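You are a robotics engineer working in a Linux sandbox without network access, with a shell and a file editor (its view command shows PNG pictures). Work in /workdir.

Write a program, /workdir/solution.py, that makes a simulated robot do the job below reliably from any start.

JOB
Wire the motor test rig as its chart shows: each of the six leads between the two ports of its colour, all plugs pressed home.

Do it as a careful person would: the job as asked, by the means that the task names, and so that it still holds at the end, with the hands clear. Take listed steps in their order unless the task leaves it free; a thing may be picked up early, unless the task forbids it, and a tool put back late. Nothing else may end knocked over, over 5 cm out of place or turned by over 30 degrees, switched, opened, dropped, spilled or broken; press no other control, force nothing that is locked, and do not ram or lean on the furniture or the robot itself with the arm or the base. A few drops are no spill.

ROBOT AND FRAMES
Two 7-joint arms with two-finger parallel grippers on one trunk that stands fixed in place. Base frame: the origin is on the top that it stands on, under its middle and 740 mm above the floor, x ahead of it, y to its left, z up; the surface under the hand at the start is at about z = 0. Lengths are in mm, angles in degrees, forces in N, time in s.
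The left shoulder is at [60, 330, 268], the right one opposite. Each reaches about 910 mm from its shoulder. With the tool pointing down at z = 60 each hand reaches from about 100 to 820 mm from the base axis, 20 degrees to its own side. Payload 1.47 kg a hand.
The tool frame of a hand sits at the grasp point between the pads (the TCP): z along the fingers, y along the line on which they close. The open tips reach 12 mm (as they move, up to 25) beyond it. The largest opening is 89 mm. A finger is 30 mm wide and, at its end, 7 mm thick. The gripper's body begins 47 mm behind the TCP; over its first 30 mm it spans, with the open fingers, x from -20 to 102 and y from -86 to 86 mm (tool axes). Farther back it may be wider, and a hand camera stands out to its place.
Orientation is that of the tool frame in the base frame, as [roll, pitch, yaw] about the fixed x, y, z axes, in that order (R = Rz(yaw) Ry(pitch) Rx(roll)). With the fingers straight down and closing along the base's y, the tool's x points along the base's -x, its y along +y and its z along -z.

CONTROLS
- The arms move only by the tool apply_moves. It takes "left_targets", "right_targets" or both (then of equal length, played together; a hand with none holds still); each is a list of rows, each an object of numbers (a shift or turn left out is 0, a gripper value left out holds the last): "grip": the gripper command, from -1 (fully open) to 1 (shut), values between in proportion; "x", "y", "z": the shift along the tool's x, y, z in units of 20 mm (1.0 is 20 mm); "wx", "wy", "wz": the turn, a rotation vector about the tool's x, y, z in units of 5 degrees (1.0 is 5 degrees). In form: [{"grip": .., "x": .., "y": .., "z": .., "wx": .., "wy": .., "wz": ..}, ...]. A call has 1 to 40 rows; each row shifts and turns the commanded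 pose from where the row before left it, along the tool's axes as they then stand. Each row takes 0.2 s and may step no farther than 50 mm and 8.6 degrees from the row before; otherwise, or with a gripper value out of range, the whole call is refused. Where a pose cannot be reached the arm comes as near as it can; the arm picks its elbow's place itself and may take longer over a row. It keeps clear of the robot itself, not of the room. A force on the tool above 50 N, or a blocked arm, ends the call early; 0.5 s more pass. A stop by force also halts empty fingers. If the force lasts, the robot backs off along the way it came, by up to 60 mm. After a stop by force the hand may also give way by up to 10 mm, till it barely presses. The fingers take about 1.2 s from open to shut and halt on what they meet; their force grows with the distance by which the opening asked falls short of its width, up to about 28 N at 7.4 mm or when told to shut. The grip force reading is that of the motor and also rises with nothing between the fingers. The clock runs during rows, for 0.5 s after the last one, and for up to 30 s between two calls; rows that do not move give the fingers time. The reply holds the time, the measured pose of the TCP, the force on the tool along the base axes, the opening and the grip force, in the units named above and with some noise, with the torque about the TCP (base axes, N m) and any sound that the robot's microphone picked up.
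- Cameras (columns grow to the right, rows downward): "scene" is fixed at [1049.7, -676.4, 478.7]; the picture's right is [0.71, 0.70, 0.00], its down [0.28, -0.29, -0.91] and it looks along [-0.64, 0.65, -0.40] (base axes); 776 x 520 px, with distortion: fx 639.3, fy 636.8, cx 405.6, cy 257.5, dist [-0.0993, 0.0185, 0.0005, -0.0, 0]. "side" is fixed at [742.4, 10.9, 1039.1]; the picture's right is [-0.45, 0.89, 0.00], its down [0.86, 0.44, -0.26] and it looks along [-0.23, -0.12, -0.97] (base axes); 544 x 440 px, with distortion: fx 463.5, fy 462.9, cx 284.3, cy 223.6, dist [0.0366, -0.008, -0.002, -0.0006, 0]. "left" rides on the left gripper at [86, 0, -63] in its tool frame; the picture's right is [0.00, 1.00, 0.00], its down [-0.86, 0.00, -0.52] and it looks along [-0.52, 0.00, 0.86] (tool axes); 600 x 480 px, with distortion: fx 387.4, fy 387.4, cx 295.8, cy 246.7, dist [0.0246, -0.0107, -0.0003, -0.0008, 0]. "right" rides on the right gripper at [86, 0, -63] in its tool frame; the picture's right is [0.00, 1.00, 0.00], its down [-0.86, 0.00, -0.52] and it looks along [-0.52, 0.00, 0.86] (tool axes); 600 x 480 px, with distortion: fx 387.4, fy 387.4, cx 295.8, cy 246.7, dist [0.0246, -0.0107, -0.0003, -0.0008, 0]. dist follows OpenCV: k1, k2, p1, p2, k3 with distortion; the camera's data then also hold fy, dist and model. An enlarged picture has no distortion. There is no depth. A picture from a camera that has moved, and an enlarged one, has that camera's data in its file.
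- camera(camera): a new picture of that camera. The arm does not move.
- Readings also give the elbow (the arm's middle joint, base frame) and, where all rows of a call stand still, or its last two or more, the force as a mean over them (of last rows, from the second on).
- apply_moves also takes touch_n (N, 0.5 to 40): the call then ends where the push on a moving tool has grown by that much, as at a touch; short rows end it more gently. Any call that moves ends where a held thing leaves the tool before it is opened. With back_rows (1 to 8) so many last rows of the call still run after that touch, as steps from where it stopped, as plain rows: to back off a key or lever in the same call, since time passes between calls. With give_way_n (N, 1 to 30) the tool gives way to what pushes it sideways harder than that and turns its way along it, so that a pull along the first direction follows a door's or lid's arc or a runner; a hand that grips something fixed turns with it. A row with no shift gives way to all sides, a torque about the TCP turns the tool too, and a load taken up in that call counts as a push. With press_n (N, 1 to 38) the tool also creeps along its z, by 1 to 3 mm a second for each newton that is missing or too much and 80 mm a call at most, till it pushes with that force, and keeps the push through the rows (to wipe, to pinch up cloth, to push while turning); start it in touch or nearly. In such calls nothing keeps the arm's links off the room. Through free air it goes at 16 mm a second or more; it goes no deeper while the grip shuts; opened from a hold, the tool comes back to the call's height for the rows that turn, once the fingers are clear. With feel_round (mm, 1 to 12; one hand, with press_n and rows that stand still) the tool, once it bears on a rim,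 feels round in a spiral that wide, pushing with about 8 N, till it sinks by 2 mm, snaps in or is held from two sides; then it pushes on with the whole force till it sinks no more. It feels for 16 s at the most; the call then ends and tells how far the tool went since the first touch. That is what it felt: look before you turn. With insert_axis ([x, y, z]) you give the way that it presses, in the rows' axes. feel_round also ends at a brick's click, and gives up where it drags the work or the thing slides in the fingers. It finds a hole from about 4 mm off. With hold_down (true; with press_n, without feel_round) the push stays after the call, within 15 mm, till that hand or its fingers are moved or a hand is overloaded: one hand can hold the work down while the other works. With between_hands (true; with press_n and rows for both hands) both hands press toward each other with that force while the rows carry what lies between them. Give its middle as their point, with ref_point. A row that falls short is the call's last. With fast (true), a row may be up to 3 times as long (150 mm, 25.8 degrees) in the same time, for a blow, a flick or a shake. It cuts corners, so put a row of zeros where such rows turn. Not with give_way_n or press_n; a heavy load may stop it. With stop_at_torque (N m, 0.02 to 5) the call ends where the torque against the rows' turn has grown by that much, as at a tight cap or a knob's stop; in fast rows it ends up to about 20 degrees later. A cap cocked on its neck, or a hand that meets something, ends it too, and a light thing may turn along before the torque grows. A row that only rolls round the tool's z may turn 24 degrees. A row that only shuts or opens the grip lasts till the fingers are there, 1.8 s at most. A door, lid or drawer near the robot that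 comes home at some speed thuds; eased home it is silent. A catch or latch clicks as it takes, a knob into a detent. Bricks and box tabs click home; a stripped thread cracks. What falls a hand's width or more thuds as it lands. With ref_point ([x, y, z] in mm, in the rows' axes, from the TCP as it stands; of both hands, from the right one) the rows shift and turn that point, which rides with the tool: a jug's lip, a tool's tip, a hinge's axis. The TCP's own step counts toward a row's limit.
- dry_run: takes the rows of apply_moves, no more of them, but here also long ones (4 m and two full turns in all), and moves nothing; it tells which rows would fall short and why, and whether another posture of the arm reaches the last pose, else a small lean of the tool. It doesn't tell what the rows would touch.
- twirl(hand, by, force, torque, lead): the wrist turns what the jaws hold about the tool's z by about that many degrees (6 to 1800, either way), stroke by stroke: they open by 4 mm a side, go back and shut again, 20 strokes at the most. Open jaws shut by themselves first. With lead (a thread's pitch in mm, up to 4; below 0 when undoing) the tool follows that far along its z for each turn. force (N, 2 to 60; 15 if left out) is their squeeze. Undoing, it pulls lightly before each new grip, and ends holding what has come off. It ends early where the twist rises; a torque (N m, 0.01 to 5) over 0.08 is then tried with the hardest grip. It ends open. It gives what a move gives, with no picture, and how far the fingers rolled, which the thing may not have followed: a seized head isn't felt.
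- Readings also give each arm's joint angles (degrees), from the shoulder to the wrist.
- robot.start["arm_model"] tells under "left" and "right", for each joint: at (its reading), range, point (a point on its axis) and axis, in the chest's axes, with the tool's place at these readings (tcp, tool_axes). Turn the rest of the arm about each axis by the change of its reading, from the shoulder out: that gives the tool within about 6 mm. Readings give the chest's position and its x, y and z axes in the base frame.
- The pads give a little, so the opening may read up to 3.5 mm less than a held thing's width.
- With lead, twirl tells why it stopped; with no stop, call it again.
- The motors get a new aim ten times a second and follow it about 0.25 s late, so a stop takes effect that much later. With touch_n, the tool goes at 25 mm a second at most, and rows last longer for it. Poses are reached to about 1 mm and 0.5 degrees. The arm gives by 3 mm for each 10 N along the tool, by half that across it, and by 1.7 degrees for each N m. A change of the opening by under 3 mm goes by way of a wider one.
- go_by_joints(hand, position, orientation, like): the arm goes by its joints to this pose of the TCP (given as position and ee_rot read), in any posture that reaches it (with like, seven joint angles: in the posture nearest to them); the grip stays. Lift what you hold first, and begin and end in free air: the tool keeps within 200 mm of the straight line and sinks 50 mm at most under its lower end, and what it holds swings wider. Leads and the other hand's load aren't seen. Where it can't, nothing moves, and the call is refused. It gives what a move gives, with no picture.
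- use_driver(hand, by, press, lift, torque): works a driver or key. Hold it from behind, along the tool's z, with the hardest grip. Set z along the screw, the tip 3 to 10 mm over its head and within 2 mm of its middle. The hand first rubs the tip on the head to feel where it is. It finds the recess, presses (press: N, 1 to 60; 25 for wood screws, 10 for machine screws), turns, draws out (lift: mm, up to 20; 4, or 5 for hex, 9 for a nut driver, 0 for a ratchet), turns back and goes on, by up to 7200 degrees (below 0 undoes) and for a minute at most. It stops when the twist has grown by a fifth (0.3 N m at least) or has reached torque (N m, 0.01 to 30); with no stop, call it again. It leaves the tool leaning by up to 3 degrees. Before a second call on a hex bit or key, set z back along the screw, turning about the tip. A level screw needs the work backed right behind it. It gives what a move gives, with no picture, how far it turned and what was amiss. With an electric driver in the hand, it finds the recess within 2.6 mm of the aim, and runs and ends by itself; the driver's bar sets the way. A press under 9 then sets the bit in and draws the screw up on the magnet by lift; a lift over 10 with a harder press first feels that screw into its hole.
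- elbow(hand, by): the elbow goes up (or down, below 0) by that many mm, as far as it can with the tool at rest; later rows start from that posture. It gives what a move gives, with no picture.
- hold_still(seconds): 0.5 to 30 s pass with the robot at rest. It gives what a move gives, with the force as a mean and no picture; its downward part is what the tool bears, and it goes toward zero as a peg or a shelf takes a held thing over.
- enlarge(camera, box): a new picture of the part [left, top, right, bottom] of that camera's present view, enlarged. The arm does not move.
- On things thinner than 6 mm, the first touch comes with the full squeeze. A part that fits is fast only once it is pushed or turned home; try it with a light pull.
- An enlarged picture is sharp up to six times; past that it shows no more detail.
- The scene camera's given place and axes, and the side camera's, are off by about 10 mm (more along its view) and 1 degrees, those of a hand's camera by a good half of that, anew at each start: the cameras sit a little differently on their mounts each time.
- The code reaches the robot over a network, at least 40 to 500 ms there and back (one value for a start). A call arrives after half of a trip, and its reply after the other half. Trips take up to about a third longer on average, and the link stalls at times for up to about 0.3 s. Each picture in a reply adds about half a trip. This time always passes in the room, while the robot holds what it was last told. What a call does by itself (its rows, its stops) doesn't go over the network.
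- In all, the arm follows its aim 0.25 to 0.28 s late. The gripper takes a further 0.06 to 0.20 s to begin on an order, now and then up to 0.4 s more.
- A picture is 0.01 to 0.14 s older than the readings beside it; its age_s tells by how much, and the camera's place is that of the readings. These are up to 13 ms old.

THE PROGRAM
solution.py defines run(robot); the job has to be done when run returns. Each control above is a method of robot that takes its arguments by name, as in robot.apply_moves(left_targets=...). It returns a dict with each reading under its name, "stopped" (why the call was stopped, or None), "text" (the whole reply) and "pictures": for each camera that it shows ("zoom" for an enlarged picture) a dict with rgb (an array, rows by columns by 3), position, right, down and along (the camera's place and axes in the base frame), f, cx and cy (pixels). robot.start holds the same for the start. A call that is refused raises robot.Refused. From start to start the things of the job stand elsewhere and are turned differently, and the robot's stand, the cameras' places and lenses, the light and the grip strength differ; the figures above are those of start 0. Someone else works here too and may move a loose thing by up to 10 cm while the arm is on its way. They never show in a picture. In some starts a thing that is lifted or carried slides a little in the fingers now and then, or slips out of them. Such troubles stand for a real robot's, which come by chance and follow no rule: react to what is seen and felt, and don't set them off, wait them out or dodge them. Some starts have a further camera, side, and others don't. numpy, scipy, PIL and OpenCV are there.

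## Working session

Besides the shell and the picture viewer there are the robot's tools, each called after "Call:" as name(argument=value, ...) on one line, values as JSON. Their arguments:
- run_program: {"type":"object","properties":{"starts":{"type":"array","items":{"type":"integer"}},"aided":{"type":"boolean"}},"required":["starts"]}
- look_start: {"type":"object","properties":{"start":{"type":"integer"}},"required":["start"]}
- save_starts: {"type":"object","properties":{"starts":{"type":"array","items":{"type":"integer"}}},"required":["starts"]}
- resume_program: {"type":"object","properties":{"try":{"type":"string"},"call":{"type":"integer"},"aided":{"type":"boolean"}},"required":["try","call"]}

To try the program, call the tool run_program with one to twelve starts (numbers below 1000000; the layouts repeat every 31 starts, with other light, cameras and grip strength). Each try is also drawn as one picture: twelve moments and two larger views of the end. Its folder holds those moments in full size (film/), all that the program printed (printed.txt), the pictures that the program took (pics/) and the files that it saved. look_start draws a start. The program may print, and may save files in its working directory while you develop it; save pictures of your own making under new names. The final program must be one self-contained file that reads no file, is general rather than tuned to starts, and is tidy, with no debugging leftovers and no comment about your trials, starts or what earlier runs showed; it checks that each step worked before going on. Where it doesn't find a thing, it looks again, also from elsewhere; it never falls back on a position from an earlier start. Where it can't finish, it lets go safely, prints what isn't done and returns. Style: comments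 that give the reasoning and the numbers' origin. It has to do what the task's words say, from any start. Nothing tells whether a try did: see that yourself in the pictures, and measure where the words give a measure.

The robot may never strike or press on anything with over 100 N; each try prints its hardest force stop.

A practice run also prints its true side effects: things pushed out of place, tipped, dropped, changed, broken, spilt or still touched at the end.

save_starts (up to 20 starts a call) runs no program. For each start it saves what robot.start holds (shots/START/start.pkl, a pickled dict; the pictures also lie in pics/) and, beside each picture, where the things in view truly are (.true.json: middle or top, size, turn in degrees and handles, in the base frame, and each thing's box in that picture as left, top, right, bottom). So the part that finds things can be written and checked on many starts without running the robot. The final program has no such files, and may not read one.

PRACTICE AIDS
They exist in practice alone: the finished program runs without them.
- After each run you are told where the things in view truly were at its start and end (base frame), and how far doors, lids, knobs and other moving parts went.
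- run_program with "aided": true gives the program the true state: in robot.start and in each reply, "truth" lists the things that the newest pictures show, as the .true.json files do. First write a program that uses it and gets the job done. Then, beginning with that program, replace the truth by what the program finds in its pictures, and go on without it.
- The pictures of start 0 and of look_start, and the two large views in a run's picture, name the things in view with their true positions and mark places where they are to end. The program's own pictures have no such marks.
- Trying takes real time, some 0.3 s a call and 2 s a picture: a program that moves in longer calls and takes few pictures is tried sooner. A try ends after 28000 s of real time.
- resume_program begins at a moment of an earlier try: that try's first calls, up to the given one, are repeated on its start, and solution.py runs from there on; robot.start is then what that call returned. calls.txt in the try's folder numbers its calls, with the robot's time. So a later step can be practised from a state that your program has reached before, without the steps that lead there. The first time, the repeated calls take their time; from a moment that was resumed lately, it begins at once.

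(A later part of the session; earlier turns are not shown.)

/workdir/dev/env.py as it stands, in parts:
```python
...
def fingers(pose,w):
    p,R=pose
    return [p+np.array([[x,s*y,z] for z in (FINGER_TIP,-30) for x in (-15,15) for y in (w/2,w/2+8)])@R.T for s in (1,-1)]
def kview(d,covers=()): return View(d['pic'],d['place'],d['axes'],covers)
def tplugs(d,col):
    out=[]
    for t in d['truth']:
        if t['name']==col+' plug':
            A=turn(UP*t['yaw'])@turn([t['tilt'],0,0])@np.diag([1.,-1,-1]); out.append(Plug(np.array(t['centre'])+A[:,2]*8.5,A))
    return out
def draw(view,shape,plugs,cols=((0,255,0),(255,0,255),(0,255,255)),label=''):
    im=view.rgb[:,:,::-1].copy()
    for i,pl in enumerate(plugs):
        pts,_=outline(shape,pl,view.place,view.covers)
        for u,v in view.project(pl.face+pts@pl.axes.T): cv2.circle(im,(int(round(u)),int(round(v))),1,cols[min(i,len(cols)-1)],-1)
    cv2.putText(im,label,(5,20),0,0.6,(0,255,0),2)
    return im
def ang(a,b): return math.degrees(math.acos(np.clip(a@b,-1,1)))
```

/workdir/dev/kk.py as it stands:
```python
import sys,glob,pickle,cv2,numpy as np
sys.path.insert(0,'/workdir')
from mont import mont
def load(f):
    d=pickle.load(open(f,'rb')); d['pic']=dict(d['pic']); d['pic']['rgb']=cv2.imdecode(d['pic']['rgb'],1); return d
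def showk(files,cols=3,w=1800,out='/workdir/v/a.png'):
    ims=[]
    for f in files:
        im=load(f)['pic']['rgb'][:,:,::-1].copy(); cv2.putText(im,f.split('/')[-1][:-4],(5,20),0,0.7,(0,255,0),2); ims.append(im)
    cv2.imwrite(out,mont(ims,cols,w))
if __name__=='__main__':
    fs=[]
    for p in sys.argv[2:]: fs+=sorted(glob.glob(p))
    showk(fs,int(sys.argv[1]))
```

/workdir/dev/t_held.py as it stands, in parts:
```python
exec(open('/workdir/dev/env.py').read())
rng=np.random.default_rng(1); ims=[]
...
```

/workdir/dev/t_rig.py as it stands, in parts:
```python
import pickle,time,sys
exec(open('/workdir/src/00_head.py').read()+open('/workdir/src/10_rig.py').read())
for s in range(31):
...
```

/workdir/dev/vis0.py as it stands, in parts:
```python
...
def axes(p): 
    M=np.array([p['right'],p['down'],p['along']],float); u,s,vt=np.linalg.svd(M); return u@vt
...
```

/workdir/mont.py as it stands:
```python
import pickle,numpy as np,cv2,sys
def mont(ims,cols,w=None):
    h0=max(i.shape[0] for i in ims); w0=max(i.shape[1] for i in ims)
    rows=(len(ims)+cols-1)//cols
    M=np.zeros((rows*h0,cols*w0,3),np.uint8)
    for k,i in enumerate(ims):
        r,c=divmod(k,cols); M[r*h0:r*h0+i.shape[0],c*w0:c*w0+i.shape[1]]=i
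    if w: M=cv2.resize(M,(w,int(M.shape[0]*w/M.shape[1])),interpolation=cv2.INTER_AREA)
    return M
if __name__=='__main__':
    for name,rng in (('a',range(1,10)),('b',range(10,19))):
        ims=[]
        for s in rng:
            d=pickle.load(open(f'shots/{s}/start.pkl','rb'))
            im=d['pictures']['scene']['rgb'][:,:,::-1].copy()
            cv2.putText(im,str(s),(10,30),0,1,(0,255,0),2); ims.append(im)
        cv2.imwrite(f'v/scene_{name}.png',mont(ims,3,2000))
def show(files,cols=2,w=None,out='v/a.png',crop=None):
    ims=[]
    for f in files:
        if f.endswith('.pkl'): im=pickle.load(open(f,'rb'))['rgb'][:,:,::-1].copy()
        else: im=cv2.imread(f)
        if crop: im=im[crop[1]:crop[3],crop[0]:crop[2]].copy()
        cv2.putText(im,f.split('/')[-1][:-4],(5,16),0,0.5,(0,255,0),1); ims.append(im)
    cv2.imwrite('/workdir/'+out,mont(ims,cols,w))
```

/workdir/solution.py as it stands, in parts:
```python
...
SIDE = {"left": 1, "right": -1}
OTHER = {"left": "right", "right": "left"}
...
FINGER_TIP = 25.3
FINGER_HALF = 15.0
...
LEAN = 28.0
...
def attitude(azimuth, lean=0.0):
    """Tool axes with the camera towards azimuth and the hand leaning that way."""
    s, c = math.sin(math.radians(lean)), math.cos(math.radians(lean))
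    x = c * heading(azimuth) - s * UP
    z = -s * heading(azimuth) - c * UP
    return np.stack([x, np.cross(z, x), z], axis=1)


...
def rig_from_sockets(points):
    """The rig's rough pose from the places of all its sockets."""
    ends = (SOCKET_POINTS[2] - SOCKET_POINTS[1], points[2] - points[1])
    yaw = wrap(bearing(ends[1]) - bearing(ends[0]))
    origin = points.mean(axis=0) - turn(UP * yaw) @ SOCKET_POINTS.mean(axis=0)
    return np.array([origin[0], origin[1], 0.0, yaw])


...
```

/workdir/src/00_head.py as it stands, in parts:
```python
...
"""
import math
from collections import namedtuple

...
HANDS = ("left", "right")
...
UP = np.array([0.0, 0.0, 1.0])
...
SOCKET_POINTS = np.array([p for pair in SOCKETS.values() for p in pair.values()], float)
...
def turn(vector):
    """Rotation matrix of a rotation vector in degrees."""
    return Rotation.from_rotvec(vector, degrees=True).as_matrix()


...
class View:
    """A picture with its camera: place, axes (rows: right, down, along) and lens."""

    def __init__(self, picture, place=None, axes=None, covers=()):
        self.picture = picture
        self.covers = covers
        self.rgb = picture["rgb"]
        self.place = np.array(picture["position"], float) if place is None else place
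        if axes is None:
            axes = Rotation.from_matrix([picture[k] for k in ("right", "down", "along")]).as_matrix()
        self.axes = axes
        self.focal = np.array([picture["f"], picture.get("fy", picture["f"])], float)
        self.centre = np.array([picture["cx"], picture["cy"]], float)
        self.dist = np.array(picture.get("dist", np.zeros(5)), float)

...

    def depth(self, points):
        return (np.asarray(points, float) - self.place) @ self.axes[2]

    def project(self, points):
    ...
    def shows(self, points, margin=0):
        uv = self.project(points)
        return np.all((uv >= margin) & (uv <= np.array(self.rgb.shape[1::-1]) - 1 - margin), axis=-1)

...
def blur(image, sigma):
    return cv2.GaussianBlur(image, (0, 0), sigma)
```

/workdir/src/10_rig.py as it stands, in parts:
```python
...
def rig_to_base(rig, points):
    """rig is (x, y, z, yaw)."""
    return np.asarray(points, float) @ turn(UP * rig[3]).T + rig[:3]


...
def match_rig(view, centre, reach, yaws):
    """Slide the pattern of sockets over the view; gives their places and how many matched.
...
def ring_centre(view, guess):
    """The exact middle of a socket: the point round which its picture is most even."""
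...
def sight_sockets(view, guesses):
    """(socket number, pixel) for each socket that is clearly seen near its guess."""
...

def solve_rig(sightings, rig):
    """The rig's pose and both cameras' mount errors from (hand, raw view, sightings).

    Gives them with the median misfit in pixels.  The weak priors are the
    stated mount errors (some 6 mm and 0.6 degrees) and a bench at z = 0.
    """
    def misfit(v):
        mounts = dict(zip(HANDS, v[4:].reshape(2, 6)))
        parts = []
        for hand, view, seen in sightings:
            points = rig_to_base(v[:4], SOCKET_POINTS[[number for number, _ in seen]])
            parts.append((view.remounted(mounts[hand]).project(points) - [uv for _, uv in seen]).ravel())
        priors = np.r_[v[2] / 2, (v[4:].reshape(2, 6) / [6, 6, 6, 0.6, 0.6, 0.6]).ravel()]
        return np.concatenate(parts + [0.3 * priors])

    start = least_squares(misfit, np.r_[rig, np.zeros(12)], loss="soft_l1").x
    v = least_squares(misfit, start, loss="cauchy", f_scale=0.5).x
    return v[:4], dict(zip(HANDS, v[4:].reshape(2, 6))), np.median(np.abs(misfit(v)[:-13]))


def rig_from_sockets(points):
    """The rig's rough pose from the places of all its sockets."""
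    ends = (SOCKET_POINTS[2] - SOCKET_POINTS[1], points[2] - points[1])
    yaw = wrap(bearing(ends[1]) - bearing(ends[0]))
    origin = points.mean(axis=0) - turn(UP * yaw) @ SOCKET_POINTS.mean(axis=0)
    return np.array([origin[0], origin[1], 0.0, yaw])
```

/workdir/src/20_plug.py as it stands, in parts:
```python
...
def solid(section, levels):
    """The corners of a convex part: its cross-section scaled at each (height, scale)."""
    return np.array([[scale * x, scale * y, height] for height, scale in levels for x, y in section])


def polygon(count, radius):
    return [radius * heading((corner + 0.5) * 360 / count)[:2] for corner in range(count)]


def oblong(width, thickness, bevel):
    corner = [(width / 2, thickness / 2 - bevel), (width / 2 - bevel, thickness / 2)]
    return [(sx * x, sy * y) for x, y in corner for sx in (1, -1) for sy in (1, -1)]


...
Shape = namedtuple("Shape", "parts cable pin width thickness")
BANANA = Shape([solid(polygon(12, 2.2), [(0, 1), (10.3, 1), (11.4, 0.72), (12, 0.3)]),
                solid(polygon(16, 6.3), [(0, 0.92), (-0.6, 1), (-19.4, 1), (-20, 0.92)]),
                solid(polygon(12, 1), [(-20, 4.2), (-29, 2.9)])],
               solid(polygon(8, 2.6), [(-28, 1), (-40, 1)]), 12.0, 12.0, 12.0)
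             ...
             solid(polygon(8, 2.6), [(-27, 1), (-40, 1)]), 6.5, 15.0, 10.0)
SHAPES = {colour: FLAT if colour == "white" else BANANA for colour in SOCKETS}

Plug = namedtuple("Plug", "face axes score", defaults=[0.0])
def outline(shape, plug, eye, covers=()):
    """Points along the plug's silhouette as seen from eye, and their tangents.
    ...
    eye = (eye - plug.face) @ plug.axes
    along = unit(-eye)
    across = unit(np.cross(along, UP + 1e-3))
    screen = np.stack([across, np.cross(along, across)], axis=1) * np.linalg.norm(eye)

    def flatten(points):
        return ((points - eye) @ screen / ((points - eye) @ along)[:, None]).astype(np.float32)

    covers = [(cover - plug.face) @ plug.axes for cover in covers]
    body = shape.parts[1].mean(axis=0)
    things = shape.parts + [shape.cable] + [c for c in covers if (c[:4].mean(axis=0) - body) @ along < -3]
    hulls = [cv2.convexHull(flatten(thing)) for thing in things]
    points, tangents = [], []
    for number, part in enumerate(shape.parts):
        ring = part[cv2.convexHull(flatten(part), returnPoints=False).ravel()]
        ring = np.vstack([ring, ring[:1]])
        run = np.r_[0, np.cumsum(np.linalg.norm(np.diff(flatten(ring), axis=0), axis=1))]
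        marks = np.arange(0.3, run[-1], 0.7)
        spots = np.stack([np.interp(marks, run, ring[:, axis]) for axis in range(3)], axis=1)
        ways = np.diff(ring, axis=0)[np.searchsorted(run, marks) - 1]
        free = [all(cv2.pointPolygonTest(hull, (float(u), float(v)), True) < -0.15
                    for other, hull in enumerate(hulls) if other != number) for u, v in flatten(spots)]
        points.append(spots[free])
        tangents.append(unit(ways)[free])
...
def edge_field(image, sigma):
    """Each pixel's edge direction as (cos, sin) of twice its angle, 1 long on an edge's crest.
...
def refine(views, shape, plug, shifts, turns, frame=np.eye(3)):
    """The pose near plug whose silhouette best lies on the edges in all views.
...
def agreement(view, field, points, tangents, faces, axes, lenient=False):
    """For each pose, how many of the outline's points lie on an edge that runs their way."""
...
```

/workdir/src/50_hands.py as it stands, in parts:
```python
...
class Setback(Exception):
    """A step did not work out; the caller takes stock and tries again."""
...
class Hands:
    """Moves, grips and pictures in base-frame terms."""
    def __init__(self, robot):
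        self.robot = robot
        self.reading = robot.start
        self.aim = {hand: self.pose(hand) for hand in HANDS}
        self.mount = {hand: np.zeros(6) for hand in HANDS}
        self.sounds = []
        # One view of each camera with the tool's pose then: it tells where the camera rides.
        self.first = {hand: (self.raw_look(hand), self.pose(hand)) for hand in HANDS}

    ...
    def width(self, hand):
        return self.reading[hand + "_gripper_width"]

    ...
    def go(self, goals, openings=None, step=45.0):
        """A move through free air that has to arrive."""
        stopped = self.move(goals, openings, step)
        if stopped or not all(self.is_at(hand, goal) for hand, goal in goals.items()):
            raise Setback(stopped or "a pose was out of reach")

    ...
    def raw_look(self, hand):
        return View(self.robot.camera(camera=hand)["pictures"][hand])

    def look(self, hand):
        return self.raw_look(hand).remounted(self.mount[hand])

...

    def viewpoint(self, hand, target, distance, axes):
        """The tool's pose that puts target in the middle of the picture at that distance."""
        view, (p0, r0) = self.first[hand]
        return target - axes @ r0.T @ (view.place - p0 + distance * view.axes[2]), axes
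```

```bash
cd /workdir; python - <<'E'
s=open('/workdir/src/00_head.py').read()
a=s.index('    def __init__(self, picture, place=None'); b=s.index('    def depth(self')
s=s[:a]+'''    def __init__(self, picture):
        self.rgb = picture["rgb"]
        self.place = np.array(picture["position"], float)
        self.axes = Rotation.from_matrix([picture[k] for k in ("right", "down", "along")]).as_matrix()
        self.focal = np.array([picture["f"], picture.get("fy", picture["f"])], float)
        self.centre = np.array([picture["cx"], picture["cy"]], float)
        self.dist = np.array(picture.get("dist", np.zeros(5)), float)
        self.covers = []

    def corrected(self, errors):
        """The view with its camera's errors put right: shift, turn (camera axes) and focal length in %."""
        view = copy.copy(self)
        view.place = self.place + errors[:3] @ self.axes
        view.axes = turn(errors[3:6]) @ self.axes
        view.focal = self.focal * (1 + errors[6] / 100)
        return view

'''+s[b:]
s=s.replace("import math\n","import copy\nimport math\n")
open('/workdir/src/00_head.py','w').write(s)
s=open('/workdir/src/10_rig.py').read()
s=s.replace('''    """rig is (x, y, z, yaw)."""
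    return np.asarray(points, float) @ turn(UP * rig[3]).T + rig[:3]''','''    """rig is (x, y, yaw)."""
    return np.asarray(points, float) @ turn(UP * rig[2]).T + [rig[0], rig[1], 0.0]''')
a=s.index('def solve_rig'); b=s.index('def rig_from_sockets')
s=s[:a]+'''def solve_rig(sightings, rig):
    """The rig's pose and both cameras' errors from (hand, raw view, sightings).

    Gives them with the median misfit in pixels.  The weak priors are the
    stated mount errors (some 6 mm and 0.6 degrees) and 1.5 % for the lens.
    """
    def misfit(v):
        errors = dict(zip(HANDS, v[3:].reshape(2, 7)))
        parts = []
        for hand, view, seen in sightings:
            points = rig_to_base(v[:3], SOCKET_POINTS[[number for number, _ in seen]])
            parts.append((view.corrected(errors[hand]).project(points) - [uv for _, uv in seen]).ravel())
        return np.concatenate(parts + [0.3 * (v[3:].reshape(2, 7) / [6, 6, 6, 0.6, 0.6, 0.6, 1.5]).ravel()])

    start = least_squares(misfit, np.r_[rig, np.zeros(14)], loss="soft_l1").x
    v = least_squares(misfit, start, loss="cauchy", f_scale=0.5).x
    return v[:3], dict(zip(HANDS, v[3:].reshape(2, 7))), np.median(np.abs(misfit(v)[:-14]))


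'''+s[b:]
s=s.replace("return np.array([origin[0], origin[1], 0.0, yaw])","return np.array([origin[0], origin[1], yaw])")
open('/workdir/src/10_rig.py','w').write(s)
s=open('/workdir/dev/env.py').read()
s=s.replace("def kview(d,covers=()): return View(d['pic'],d['place'],d['axes'],covers)","""def kview(d,covers=(),err=None):
    v=View(d['pic'])
    if err is None: v.place,v.axes=d['place'],d['axes']; v.focal=d.get('focal',v.focal)
    else: v=v.corrected(err)
    v.covers=covers; return v""")
open('/workdir/dev/env.py','w').write(s)
E
cat > dev/t_cal.py <<'E'
exec(open('/workdir/dev/env.py').read())
out={}
for run in ('008_start2','008_start13'):
    rig=np.array([398,28.4,0.1]); S=[]
    for f in sorted(glob.glob(f'runs/{run}/k*cal*.pkl')):
        d=load(f); v=View(d['pic']); h='left' if 'left' in f else 'right'
        pts,sc=match_rig(v,rig_to_base(rig,SOCKET_POINTS.mean(0)),(25,25),[-2,0,2]); S.append((h,v,sight_sockets(v,pts)))
    rig,E,e=solve_rig(S,rig); print(rig,E,e)
    for f in sorted(glob.glob(f'runs/{run}/k*hover[rb]*.pkl')):
        d=load(f); v=View(d['pic']); h=d['hand']; w=v.corrected(E[h]); P=rig_to_base(rig,SOCKET_POINTS)
        for n,p in enumerate(P):
            if w.shows(p,60):
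                c=ring_centre(w,p)
                if c is not None: print(f[-22:],n,c-p)
    out[run]=(rig,E)
pickle.dump(out,open('dev/cal008.pkl','wb'))
E
python dev/t_cal.py
cat > dev/t_dim.py <<'E'
exec(open('/workdir/dev/env.py').read())
C=pickle.load(open('dev/cal008.pkl','rb'))
def mk(p):
    pl,pr,br,bl,r0,r1,rl=p
    return Shape([solid(polygon(12, pr), [(0, 1), (pl-1.7, 1), (pl-.6, 0.72), (pl, 0.3)]),
                solid(polygon(16, br), [(0, 0.92), (-0.6, 1), (-bl+.6, 1), (-bl, 0.92)]),
                solid(polygon(12, 1), [(-bl, r0), (-bl-rl, r1)])],solid(polygon(8, 2.6), [(-bl-rl+1, 1), (-40, 1)]), pl, 12.0, 12.0)
p=np.array([13,2.3,6.3,20,4.2,2.9,8.]); sets=[]
for run in C:
  for col in ('red','blue','black','yellow','orange'):
    fs=[sorted(glob.glob(f'runs/{run}/k*hang{i}{col}.pkl'))[0] for i in (1,2,3)]
    ds=[load(f) for f in fs]; h=ds[0]['hand']; vs=[kview(d,fingers(d['pose'][h],36),C[run][1][h]) for d in ds]
    t=min(tplugs(ds[1],col),key=lambda q:q.face[2]); sets.append([vs,t,t,[blur(edge_field(v.rgb,1.3),1) for v in vs]])
for it in range(3):
    for s in sets:
        s[2]=refine(s[0],mk(p),s[2],(1.5,1.5,1.5),(2,2,0))
        if it==2: print(s[2].face-s[1].face,round(ang(s[2].axes[:,2],s[1].axes[:,2]),1),round(s[2].score,2))
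    def sc(p):
        sh=mk(p); tot=0;n=0
        for vs,t,f,F in sets:
            for v,fl in zip(vs,F):
                a,b=outline(sh,f,v.place,v.covers); tot+=agreement(v,fl,a,b,f.face[None],f.axes[None])[0]; n+=len(a)
        return tot/n
    for i in range(7):
        ds=np.linspace(-1,1,11)*[1,.3,.4,1.5,.6,.6,2][i]; r=[sc(p+d*np.eye(7)[i]) for d in ds]; p[i]+=ds[np.argmax(r)]
    print(p,max(r))
cv2.imwrite('v/a.png',mont([draw(s[0][k],mk(p),[s[2]]) for s in sets[1:9:2] for k in (0,2)],4,2000))
E
python dev/t_dim.py
```

```text
[398.51  28.3    0.05] {'left': array([-4.96, -0.99,  6.83,  0.12, -0.16, -0.31,  0.94]), 'right': array([-4.65, -3.08,  0.04,  0.52,  0.45,  0.19,  1.88])} 0.17092808712580165
k055_hoverred_left.pkl 1 [-0.31 -0.54  0.  ]
10_hoverblue_right.pkl 2 [ 0.22 -0.96  0.  ]
120_hoverblue_left.pkl 6 [ 0.55 -0.07  0.  ]
71_hoverblack_left.pkl 4 [0.42 0.66 0.  ]
71_hoverblack_left.pkl 5 [-0.03  0.13  0.  ]
9_hoverblack_right.pkl 4 [-0.25 -0.3   0.  ]
9_hoverblack_right.pkl 5 [-0.4 -0.5  0. ]
[397.77  28.39   0.25] {'left': array([ 3.21, -0.19,  0.58, -0.46,  0.04,  0.62, -1.04]), 'right': array([-1.71,  0.43,  4.67,  0.23, -0.42,  0.18, -1.14])} 0.14169750693251615
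k059_hoverred_left.pkl 0 [-0.4   1.24  0.  ]
124_hoverblue_left.pkl 2 [0.02 0.7  0.  ]
76_hoverblack_left.pkl 4 [-0.48  0.99  0.  ]
6_hoverblack_right.pkl 4 [-0.9   1.79  0.  ]
6_hoverblack_right.pkl 5 [-1.28  2.08  0.  ]
[13.2   2.06  6.22 19.7   3.96  2.78  8.4 ] 0.6330251336872483
[13.2   2.    6.22 19.7   3.96  2.66  8.4 ] 0.6529103174858415
[ 0.61 -0.44  0.59] 0.1 0.85
[-0.85  0.95  0.03] 1.9 0.81
[-0.19 -0.97  0.  ] 0.8 0.83
[-0.76  0.86 -0.56] 3.3 0.85
[-0.79  0.34 -0.33] 2.8 0.79
[-0.26 -0.12 -0.01] 0.8 0.47
[-0.63  1.12  0.71] 2.4 0.84
[-0.67  0.61  0.49] 0.5 0.86
[-0.51  0.43  0.78] 2.3 0.88
[0.15 0.46 0.69] 2.7 0.84
[13.2   2.    6.22 19.7   4.08  2.54  8.4 ] 0.6573303005911907
```

View /workdir/v/a.png

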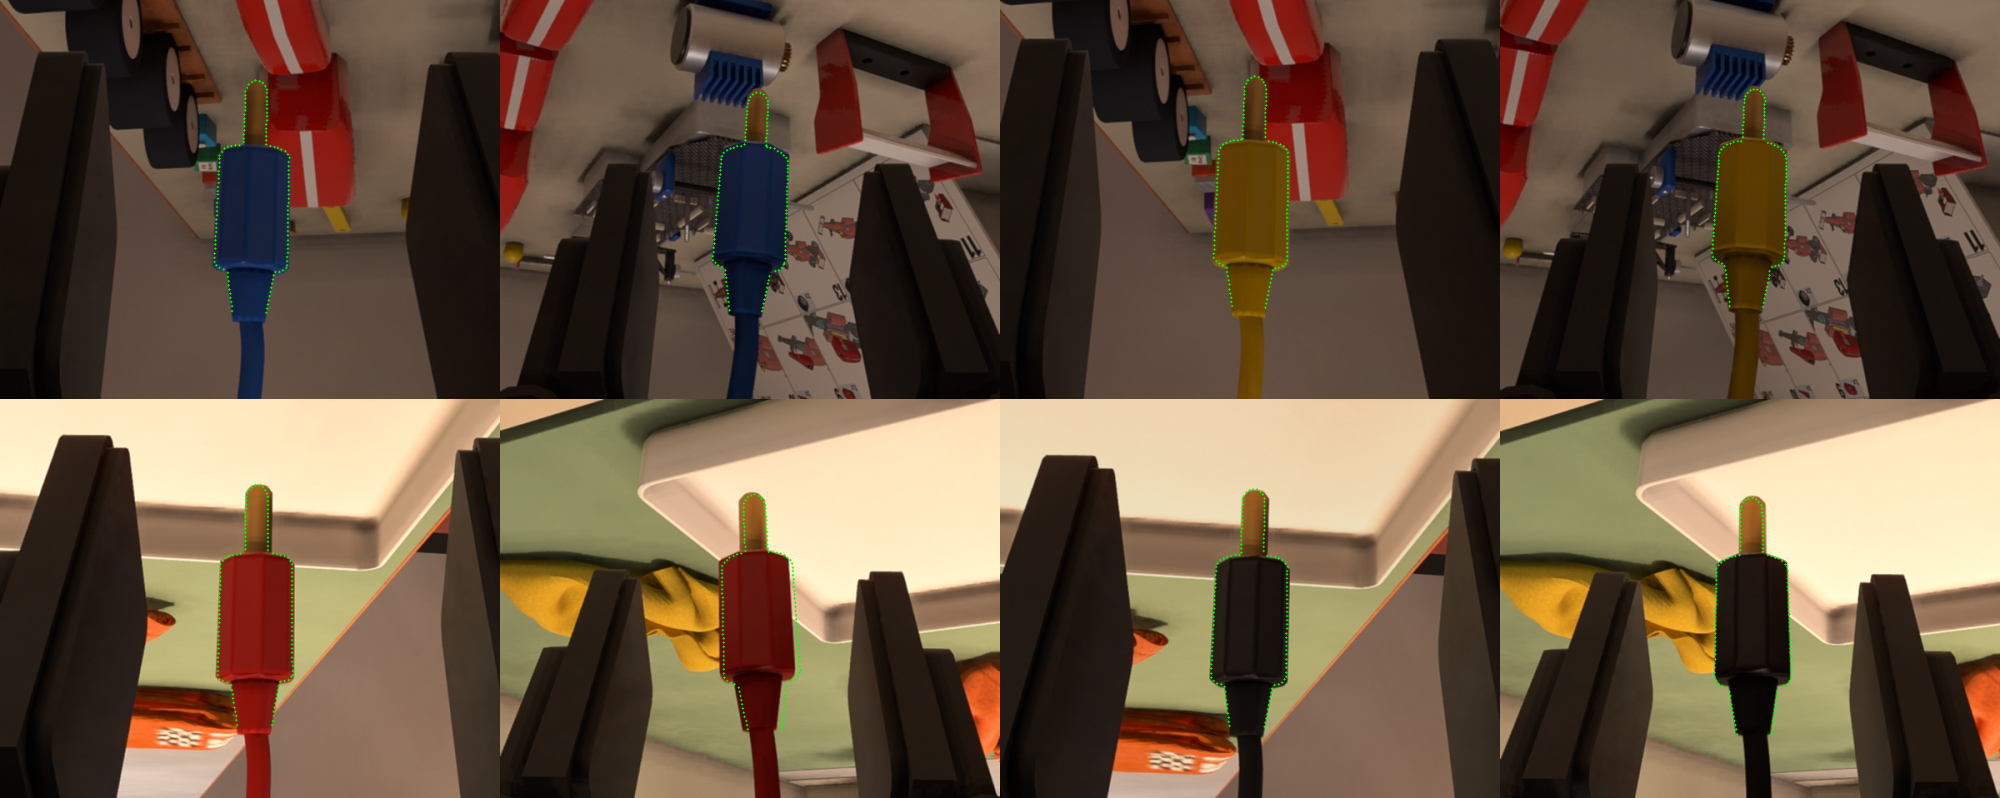

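```bash
cd /workdir; python - <<'E'
s=open('/workdir/src/20_plug.py').read()
a=s.index('BANANA = '); b=s.index('SHAPES = ')
s=s[:a]+'''BANANA = Shape([solid(polygon(12, 2.15), [(0, 1), (11.3, 1), (12.4, 0.72), (13, 0.3)]),
                solid(polygon(16, 6.25), [(0, 0.92), (-0.6, 1), (-19.3, 1), (-19.9, 0.92)]),
                solid(polygon(12, 1), [(-20, 4.1), (-28, 2.65)])],
               solid(polygon(8, 2.6), [(-27, 1), (-40, 1)]), 13.0, 12.0, 12.0)
FLAT = Shape([solid(oblong(8.5, 2.7, 0.5), [(0, 1), (7, 1)]),
              solid(oblong(14, 10, 1), [(0, 1), (-20, 1)]),
              solid(polygon(12, 1), [(-20, 4.1), (-28, 2.65)])],
             solid(polygon(8, 2.6), [(-27, 1), (-40, 1)]), 7.0, 14.0, 10.0)
'''+s[b:]
open('/workdir/src/20_plug.py','w').write(s)
E
sed -i 's/A\[:,2\]\*8.5/A[:,2]*7.5/' dev/env.py
cat > dev/t_held.py <<'E'
exec(open('/workdir/dev/env.py').read())
C=pickle.load(open('dev/cal008.pkl','rb'))
rng=np.random.default_rng(1); ims=[]
for run in ('008_start2','008_start13'):
  for col in ('red','blue','black','yellow','orange'):
    for h in HANDS:
        ds=[load(glob.glob(f'runs/{run}/k*held{col}_{h}_{c}.pkl')[0]) for c in HANDS]
        pose=ds[0]['pose'][h]; vs=[kview(d,fingers(pose,11),C[run][1][c]) for d,c in zip(ds,HANDS)]
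        t=min(tplugs(ds[0],col),key=lambda q:np.linalg.norm(q.face-pose[0]))
        R=pose[1]; o=[]
        for k in range(3):
            g=Plug(t.face+R@(rng.normal(size=3)*[2.5,.5,2.5]),turn(R@(rng.normal(size=3)*[1,7,1]))@t.axes)
            f=refine(vs,BANANA,g,(3,0.7,3),(2,8,2),R)
            o.append(f"{(f.face+13*f.axes[:,2]-t.face-13*t.axes[:,2])@R} {ang(f.axes[:,2],t.axes[:,2]):.1f} {f.score:.2f}")
        print(run,col,h,' | '.join(o))
        if ang(f.axes[:,2],t.axes[:,2])>3: ims+=[draw(v,BANANA,[f]) for v in vs]
cv2.imwrite('v/a.png',mont(ims[:12],4,2000))
E
python dev/t_held.py
```

```text
008_start2 red left [0.91 0.67 0.94] 3.8 0.62 | [0.86 0.65 0.97] 3.7 0.64 | [0.89 0.67 0.95] 3.7 0.63
008_start2 red right [-1.45 -0.21  1.9 ] 9.5 0.62 | [-1.53 -0.25  1.9 ] 9.7 0.63 | [-1.44 -0.19  1.91] 9.5 0.62
008_start2 blue left [0.21 0.78 1.29] 0.3 0.61 | [0.27 0.77 1.37] 0.6 0.62 | [0.23 0.84 1.31] 0.6 0.58
008_start2 blue right [1.64 1.02 0.04] 1.7 0.60 | [1.61 0.67 0.12] 2.5 0.62 | [1.64 0.94 0.02] 1.9 0.58
008_start2 black left [0.26 1.39 1.23] 2.4 0.66 | [0.2  1.4  1.28] 2.4 0.67 | [0.32 1.41 1.26] 2.7 0.66
008_start2 black right [-1.2  -0.08  1.05] 8.0 0.66 | [-1.24 -0.1   1.07] 8.1 0.66 | [-1.28 -0.14  1.09] 8.3 0.67
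008_start2 yellow left [-2.13  1.2   1.65] 4.7 0.63 | [-2.08  1.31  1.67] 4.7 0.64 | [-2.19  1.24  1.61] 5.2 0.60
008_start2 yellow right [ 1.7  -0.27  0.43] 1.7 0.67 | [ 1.5  -0.25  0.29] 1.5 0.64 | [ 1.62 -0.36  0.61] 1.7 0.69
008_start2 orange left [-1.34  1.19  1.53] 3.0 0.64 | [-1.36  1.19  1.51] 2.9 0.65 | [-1.35  1.19  1.55] 3.0 0.64
008_start2 orange right [ 1.79 -0.38  0.46] 4.6 0.68 | [ 1.83 -0.36  0.4 ] 4.8 0.63 | [ 1.7  -0.35  0.49] 4.2 0.62
008_start13 red left [-0.61  0.42  0.31] 3.5 0.61 | [-0.58  0.28  0.33] 2.3 0.60 | [-0.78  0.59  0.37] 4.1 0.58
008_start13 red right [-2.53 -1.34  2.52] 9.9 0.56 | [-2.49 -1.32  2.54] 9.8 0.56 | [-2.52 -1.35  2.52] 9.9 0.56
008_start13 blue left [-0.46  0.25  0.93] 2.2 0.51 | [-1.5   0.22  2.51] 2.9 0.60 | [-1.44  0.16  2.36] 2.8 0.59
008_start13 blue right [ 0.35 -0.16  0.2 ] 3.0 0.51 | [ 0.21 -0.21  0.42] 2.6 0.47 | [ 0.26 -0.04  0.48] 2.1 0.50
008_start13 black left [-0.15 -0.26  0.93] 2.0 0.61 | [-0.19 -0.25  0.92] 1.8 0.64 | [-0.15 -0.2   0.88] 1.7 0.66
008_start13 black right [-3.08 -0.5   2.31] 10.8 0.56 | [-3.09 -0.52  2.28] 10.7 0.55 | [-3.11 -0.52  2.28] 10.8 0.56
008_start13 yellow left [-0.38 -0.98  1.6 ] 1.0 0.63 | [-1.12 -1.34  1.21] 4.9 0.57 | [-0.8  -1.13  1.2 ] 3.3 0.58
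008_start13 yellow right [ 0.31 -0.42  0.65] 0.9 0.54 | [ 0.56 -0.29  0.42] 3.8 0.54 | [ 0.68 -0.32  0.55] 3.4 0.55
008_start13 orange left [-0.37 -0.15  0.38] 2.9 0.56 | [-0.45 -0.16  0.25] 2.8 0.60 | [ 0.19 -0.19  0.51] 1.1 0.51
008_start13 orange right [-0.29 -0.42  0.83] 1.1 0.49 | [-0.51 -0.2   1.05] 3.3 0.43 | [-0.1  -0.38  1.  ] 2.1 0.42
```

```bash
cd /workdir; grep -hE "^down|^took" runs/008*/printed.txt | tr '\n' ';' | cut -c1-900; python - <<'E'
s=open('/workdir/src/20_plug.py').read()
s=s.replace("solid(polygon(16, 6.25), [(0, 0.92)","solid(polygon(8, 6.5), [(0, 0.92)")
s=s.replace("""    covers = [(cover - plug.face) @ plug.axes for cover in covers]
    body = shape.parts[1].mean(axis=0)
    things = shape.parts + [shape.cable] + [c for c in covers if (c[:4].mean(axis=0) - body) @ along < -3]
""","""    body = shape.parts[1].mean(axis=0)
    things = shape.parts + [shape.cable]
    for cover in covers:
        cover = (cover - plug.face) @ plug.axes
        if (cover[:4].mean(axis=0) - body) @ along < -3 and np.min((cover - eye) @ along) > 10:
            things.append(cover)
""")
open('/workdir/src/20_plug.py','w').write(s)
s=open('/workdir/src/50_hands.py').read()
s=s.replace("self.mount = {hand: np.zeros(6) for hand in HANDS}","self.errors = {hand: np.zeros(7) for hand in HANDS}")
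a=s.index('    def look(self, hand)'); b=s.index('    def viewpoint')
s=s[:a]+'''    def fingers(self):
        """The corners of all four fingers, each tip's first."""
        boxes = []
        for hand in HANDS:
            (p, r), gap = self.pose(hand), self.width(hand) / 2
            for side in (1, -1):
                corners = [[x, side * y, z] for z in (FINGER_TIP, -30)
                           for x in (-FINGER_HALF, FINGER_HALF) for y in (gap, gap + 8)]
                boxes.append(p + corners @ r.T)
        return boxes

    def camera_now(self, hand):
        """The hand's camera where it stands now (with an old picture), for aiming."""
        view, (p0, r0) = self.first[hand]
        p, r = self.pose(hand)
        view = copy.copy(view)
        view.place, view.axes = p + r @ r0.T @ (view.place - p0), view.axes @ r0 @ r.T
        return view.corrected(self.errors[hand])

    def look(self, hand, point, half):
        """An enlarged picture that reaches half mm up and down from point."""
        camera = self.camera_now(hand)
        size = np.array(camera.rgb.shape[1::-1], float)
        reach = np.minimum(half * camera.focal / max(camera.depth(point), 1) * [1.25, 1], size / 2)
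        middle = np.clip(camera.project(point), reach, size - reach)
        box = [int(v) for v in np.r_[np.ceil(middle - reach), middle + reach]]
        view = View(self.robot.enlarge(camera=hand, box=box)["pictures"]["zoom"]).corrected(self.errors[hand])
        view.covers = self.fingers()
        return view

'''+s[b:]
open('/workdir/src/50_hands.py','w').write(s)
E
cat > src/60_survey.py <<'E'


# --------------------------------------------------------------- the survey

def find_rig(hands):
    """The rig's rough pose; a true match scores 9 of 12 or more, clutter under 4."""
    for hand in HANDS:
        points, score = match_rig(hands.first[hand][0], (460, 0), (130, 150), np.arange(-12, 13, 2))
        if score > 7:
            return rig_from_sockets(points)
    for hand, place in (("left", (460, 60, 0)), ("right", (460, -60, 0)), ("left", (560, 150, 0))):
        hands.go({OTHER[hand]: (np.array([420, 330 * -SIDE[hand], 340]), hands.aim[OTHER[hand]][1])})
        hands.go({hand: hands.viewpoint(hand, np.array(place), 440, attitude(10 * SIDE[hand]))})
        points, score = match_rig(hands.raw_look(hand), place[:2], (180, 200), np.arange(-30, 31, 2))
        if score > 6:
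            return rig_from_sockets(points)
    raise Setback("the rig was not found")


def survey(hands):
    """The rig's exact pose; calibrates both hand cameras on its sockets on the way.

    Two far views a quarter turn apart tell a camera's errors from the rig's
    place; a near, leaning one makes them hold where the plugs are handled.
    """
    rig = find_rig(hands)
    middle = rig_to_base(rig, SOCKET_POINTS.mean(axis=0))
    # The cameras swing past each other to the front, so the hands first stand well apart.
    apart = {hand: middle + [-10, 170 * SIDE[hand], 285] for hand in HANDS}
    hands.go({hand: (apart[hand], hands.aim[hand][1]) for hand in HANDS}, dict.fromkeys(HANDS, 60))
    hands.go({hand: (apart[hand], attitude(10 * SIDE[hand])) for hand in HANDS})
    sightings = []
    for stations in ([(105, 250, 10, 0), (50, 240, 100, 5)], [(60, 170, 55, LEAN)], [(80, 210, 30, 15)]):
        for offset, distance, azimuth, lean in stations:
            hands.go({hand: hands.viewpoint(hand, middle + [0, offset * SIDE[hand], 0], distance,
                                            attitude(azimuth * SIDE[hand], lean)) for hand in HANDS})
            for hand in HANDS:
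                raw = hands.raw_look(hand)
                view = raw.corrected(hands.errors[hand])
                guesses, _ = match_rig(view, middle, (25, 25), rig[2] + np.array([-2, 0, 2]))
                seen = sight_sockets(view, guesses)
                if len(seen) >= 4:
                    sightings.append((hand, raw, seen))
        if sightings:
            rig, hands.errors, misfit = solve_rig(sightings, rig)
            if min(sum(hand == who for who, _, _ in sightings) for hand in HANDS) >= 3 and misfit < 0.5:
                return rig
    raise Setback("the cameras could not be calibrated on the rig")
E
cat > dev/hook.py <<'E'


import pickle as _pk
class Spy:
    def __init__(s,robot): s.r=robot; s.start=robot.start; s.Refused=robot.Refused; s.truth=robot.start.get('truth'); s.n=0; s.t=0
    def __getattr__(s,name):
        f=getattr(s.r,name)
        def g(**k):
            r=f(**k); s.n+=1
            if 'truth' in r: s.truth=r['truth']
            s.t=r.get('time',s.t)
            if r.get('stopped') or r.get('heard'): print('   #',s.n,s.t,name,r.get('heard'),(r.get('stopped') or '')[:110])
            return r
        return g
def _keep(H,view,hand,tag):
    v=copy.copy(view); d=dict(v.__dict__); d['rgb']=cv2.imencode('.png',v.rgb)[1]
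    _pk.dump(dict(view=d,hand=hand,truth=H.robot.truth,pose={h:H.pose(h) for h in HANDS},width={h:H.width(h) for h in HANDS},errors=H.errors,t=H.robot.t),open(f'k{H.robot.n:04d}_{tag}_{hand}.pkl','wb'))
    return view
import sys as _sys
_look,_raw=Hands.look,Hands.raw_look
Hands.look=lambda H,hand,point,half:_keep(H,_look(H,hand,point,half),hand,_sys._getframe(1).f_code.co_name.strip('<>'))
Hands.raw_look=lambda H,hand:_keep(H,_raw(H,hand),hand,'raw')
np.set_printoptions(suppress=True,precision=2,linewidth=200)
E
cat > dev/collect.py <<'E'
def run(robot):
    H=Hands(Spy(robot)); rig=survey(H); print('RIG',rig,H.errors,H.robot.t)
    pt={'left':rig_to_base(rig,[-25,275,6]),'right':rig_to_base(rig,[-25,-325,6])}
    H.go({h:(H.aim[h][0]+[0,SIDE[h]*50,130],H.aim[h][1]) for h in HANDS})
    H.go({h:H.viewpoint(h,pt[h],350,attitude(0,-15)) for h in HANDS},dict.fromkeys(HANDS,89))
    _pk.dump(rig,open('rig.pkl','wb'))
    for h in HANDS:
        H.look(h,pt[h]+[45,0,0],135); H.look(h,pt[h]+[-140,0,0],110)
E
cat src/0*.py src/1*.py src/2*.py src/5*.py src/6*.py dev/hook.py dev/collect.py > solution.py; python -c "import solution"
```

```text
down [ 476.8 -265.5   25.3] w 12.3;took 11.9;took 13.2;down [465.6 247.1  25.3] w 12.0;took 12.5;took 12.3;down [ 478.6 -352.9   25.4] w 11.8;took 12.5;took 13.3;down [488.1 342.9  25.3] w 12.4;took 12.5;took 12.2;down [493.8 307.6  25.2] w 11.9;took 12.0;took 12.4;down [ 511.3 -275.7   25.2] w 12.0;took 11.7;took 13.4;down [444.9 270.9  25.4] w 12.0;took 12.1;took 12.3;down [ 383.7 -352.8   25.2] w 11.7;took 12.0;took 13.3;down [497.4 351.4  25.3] w 12.1;took 12.3;took 12.8;down [445.  307.5  25.4] w 12.0;took 12.7;took 12.5;
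```

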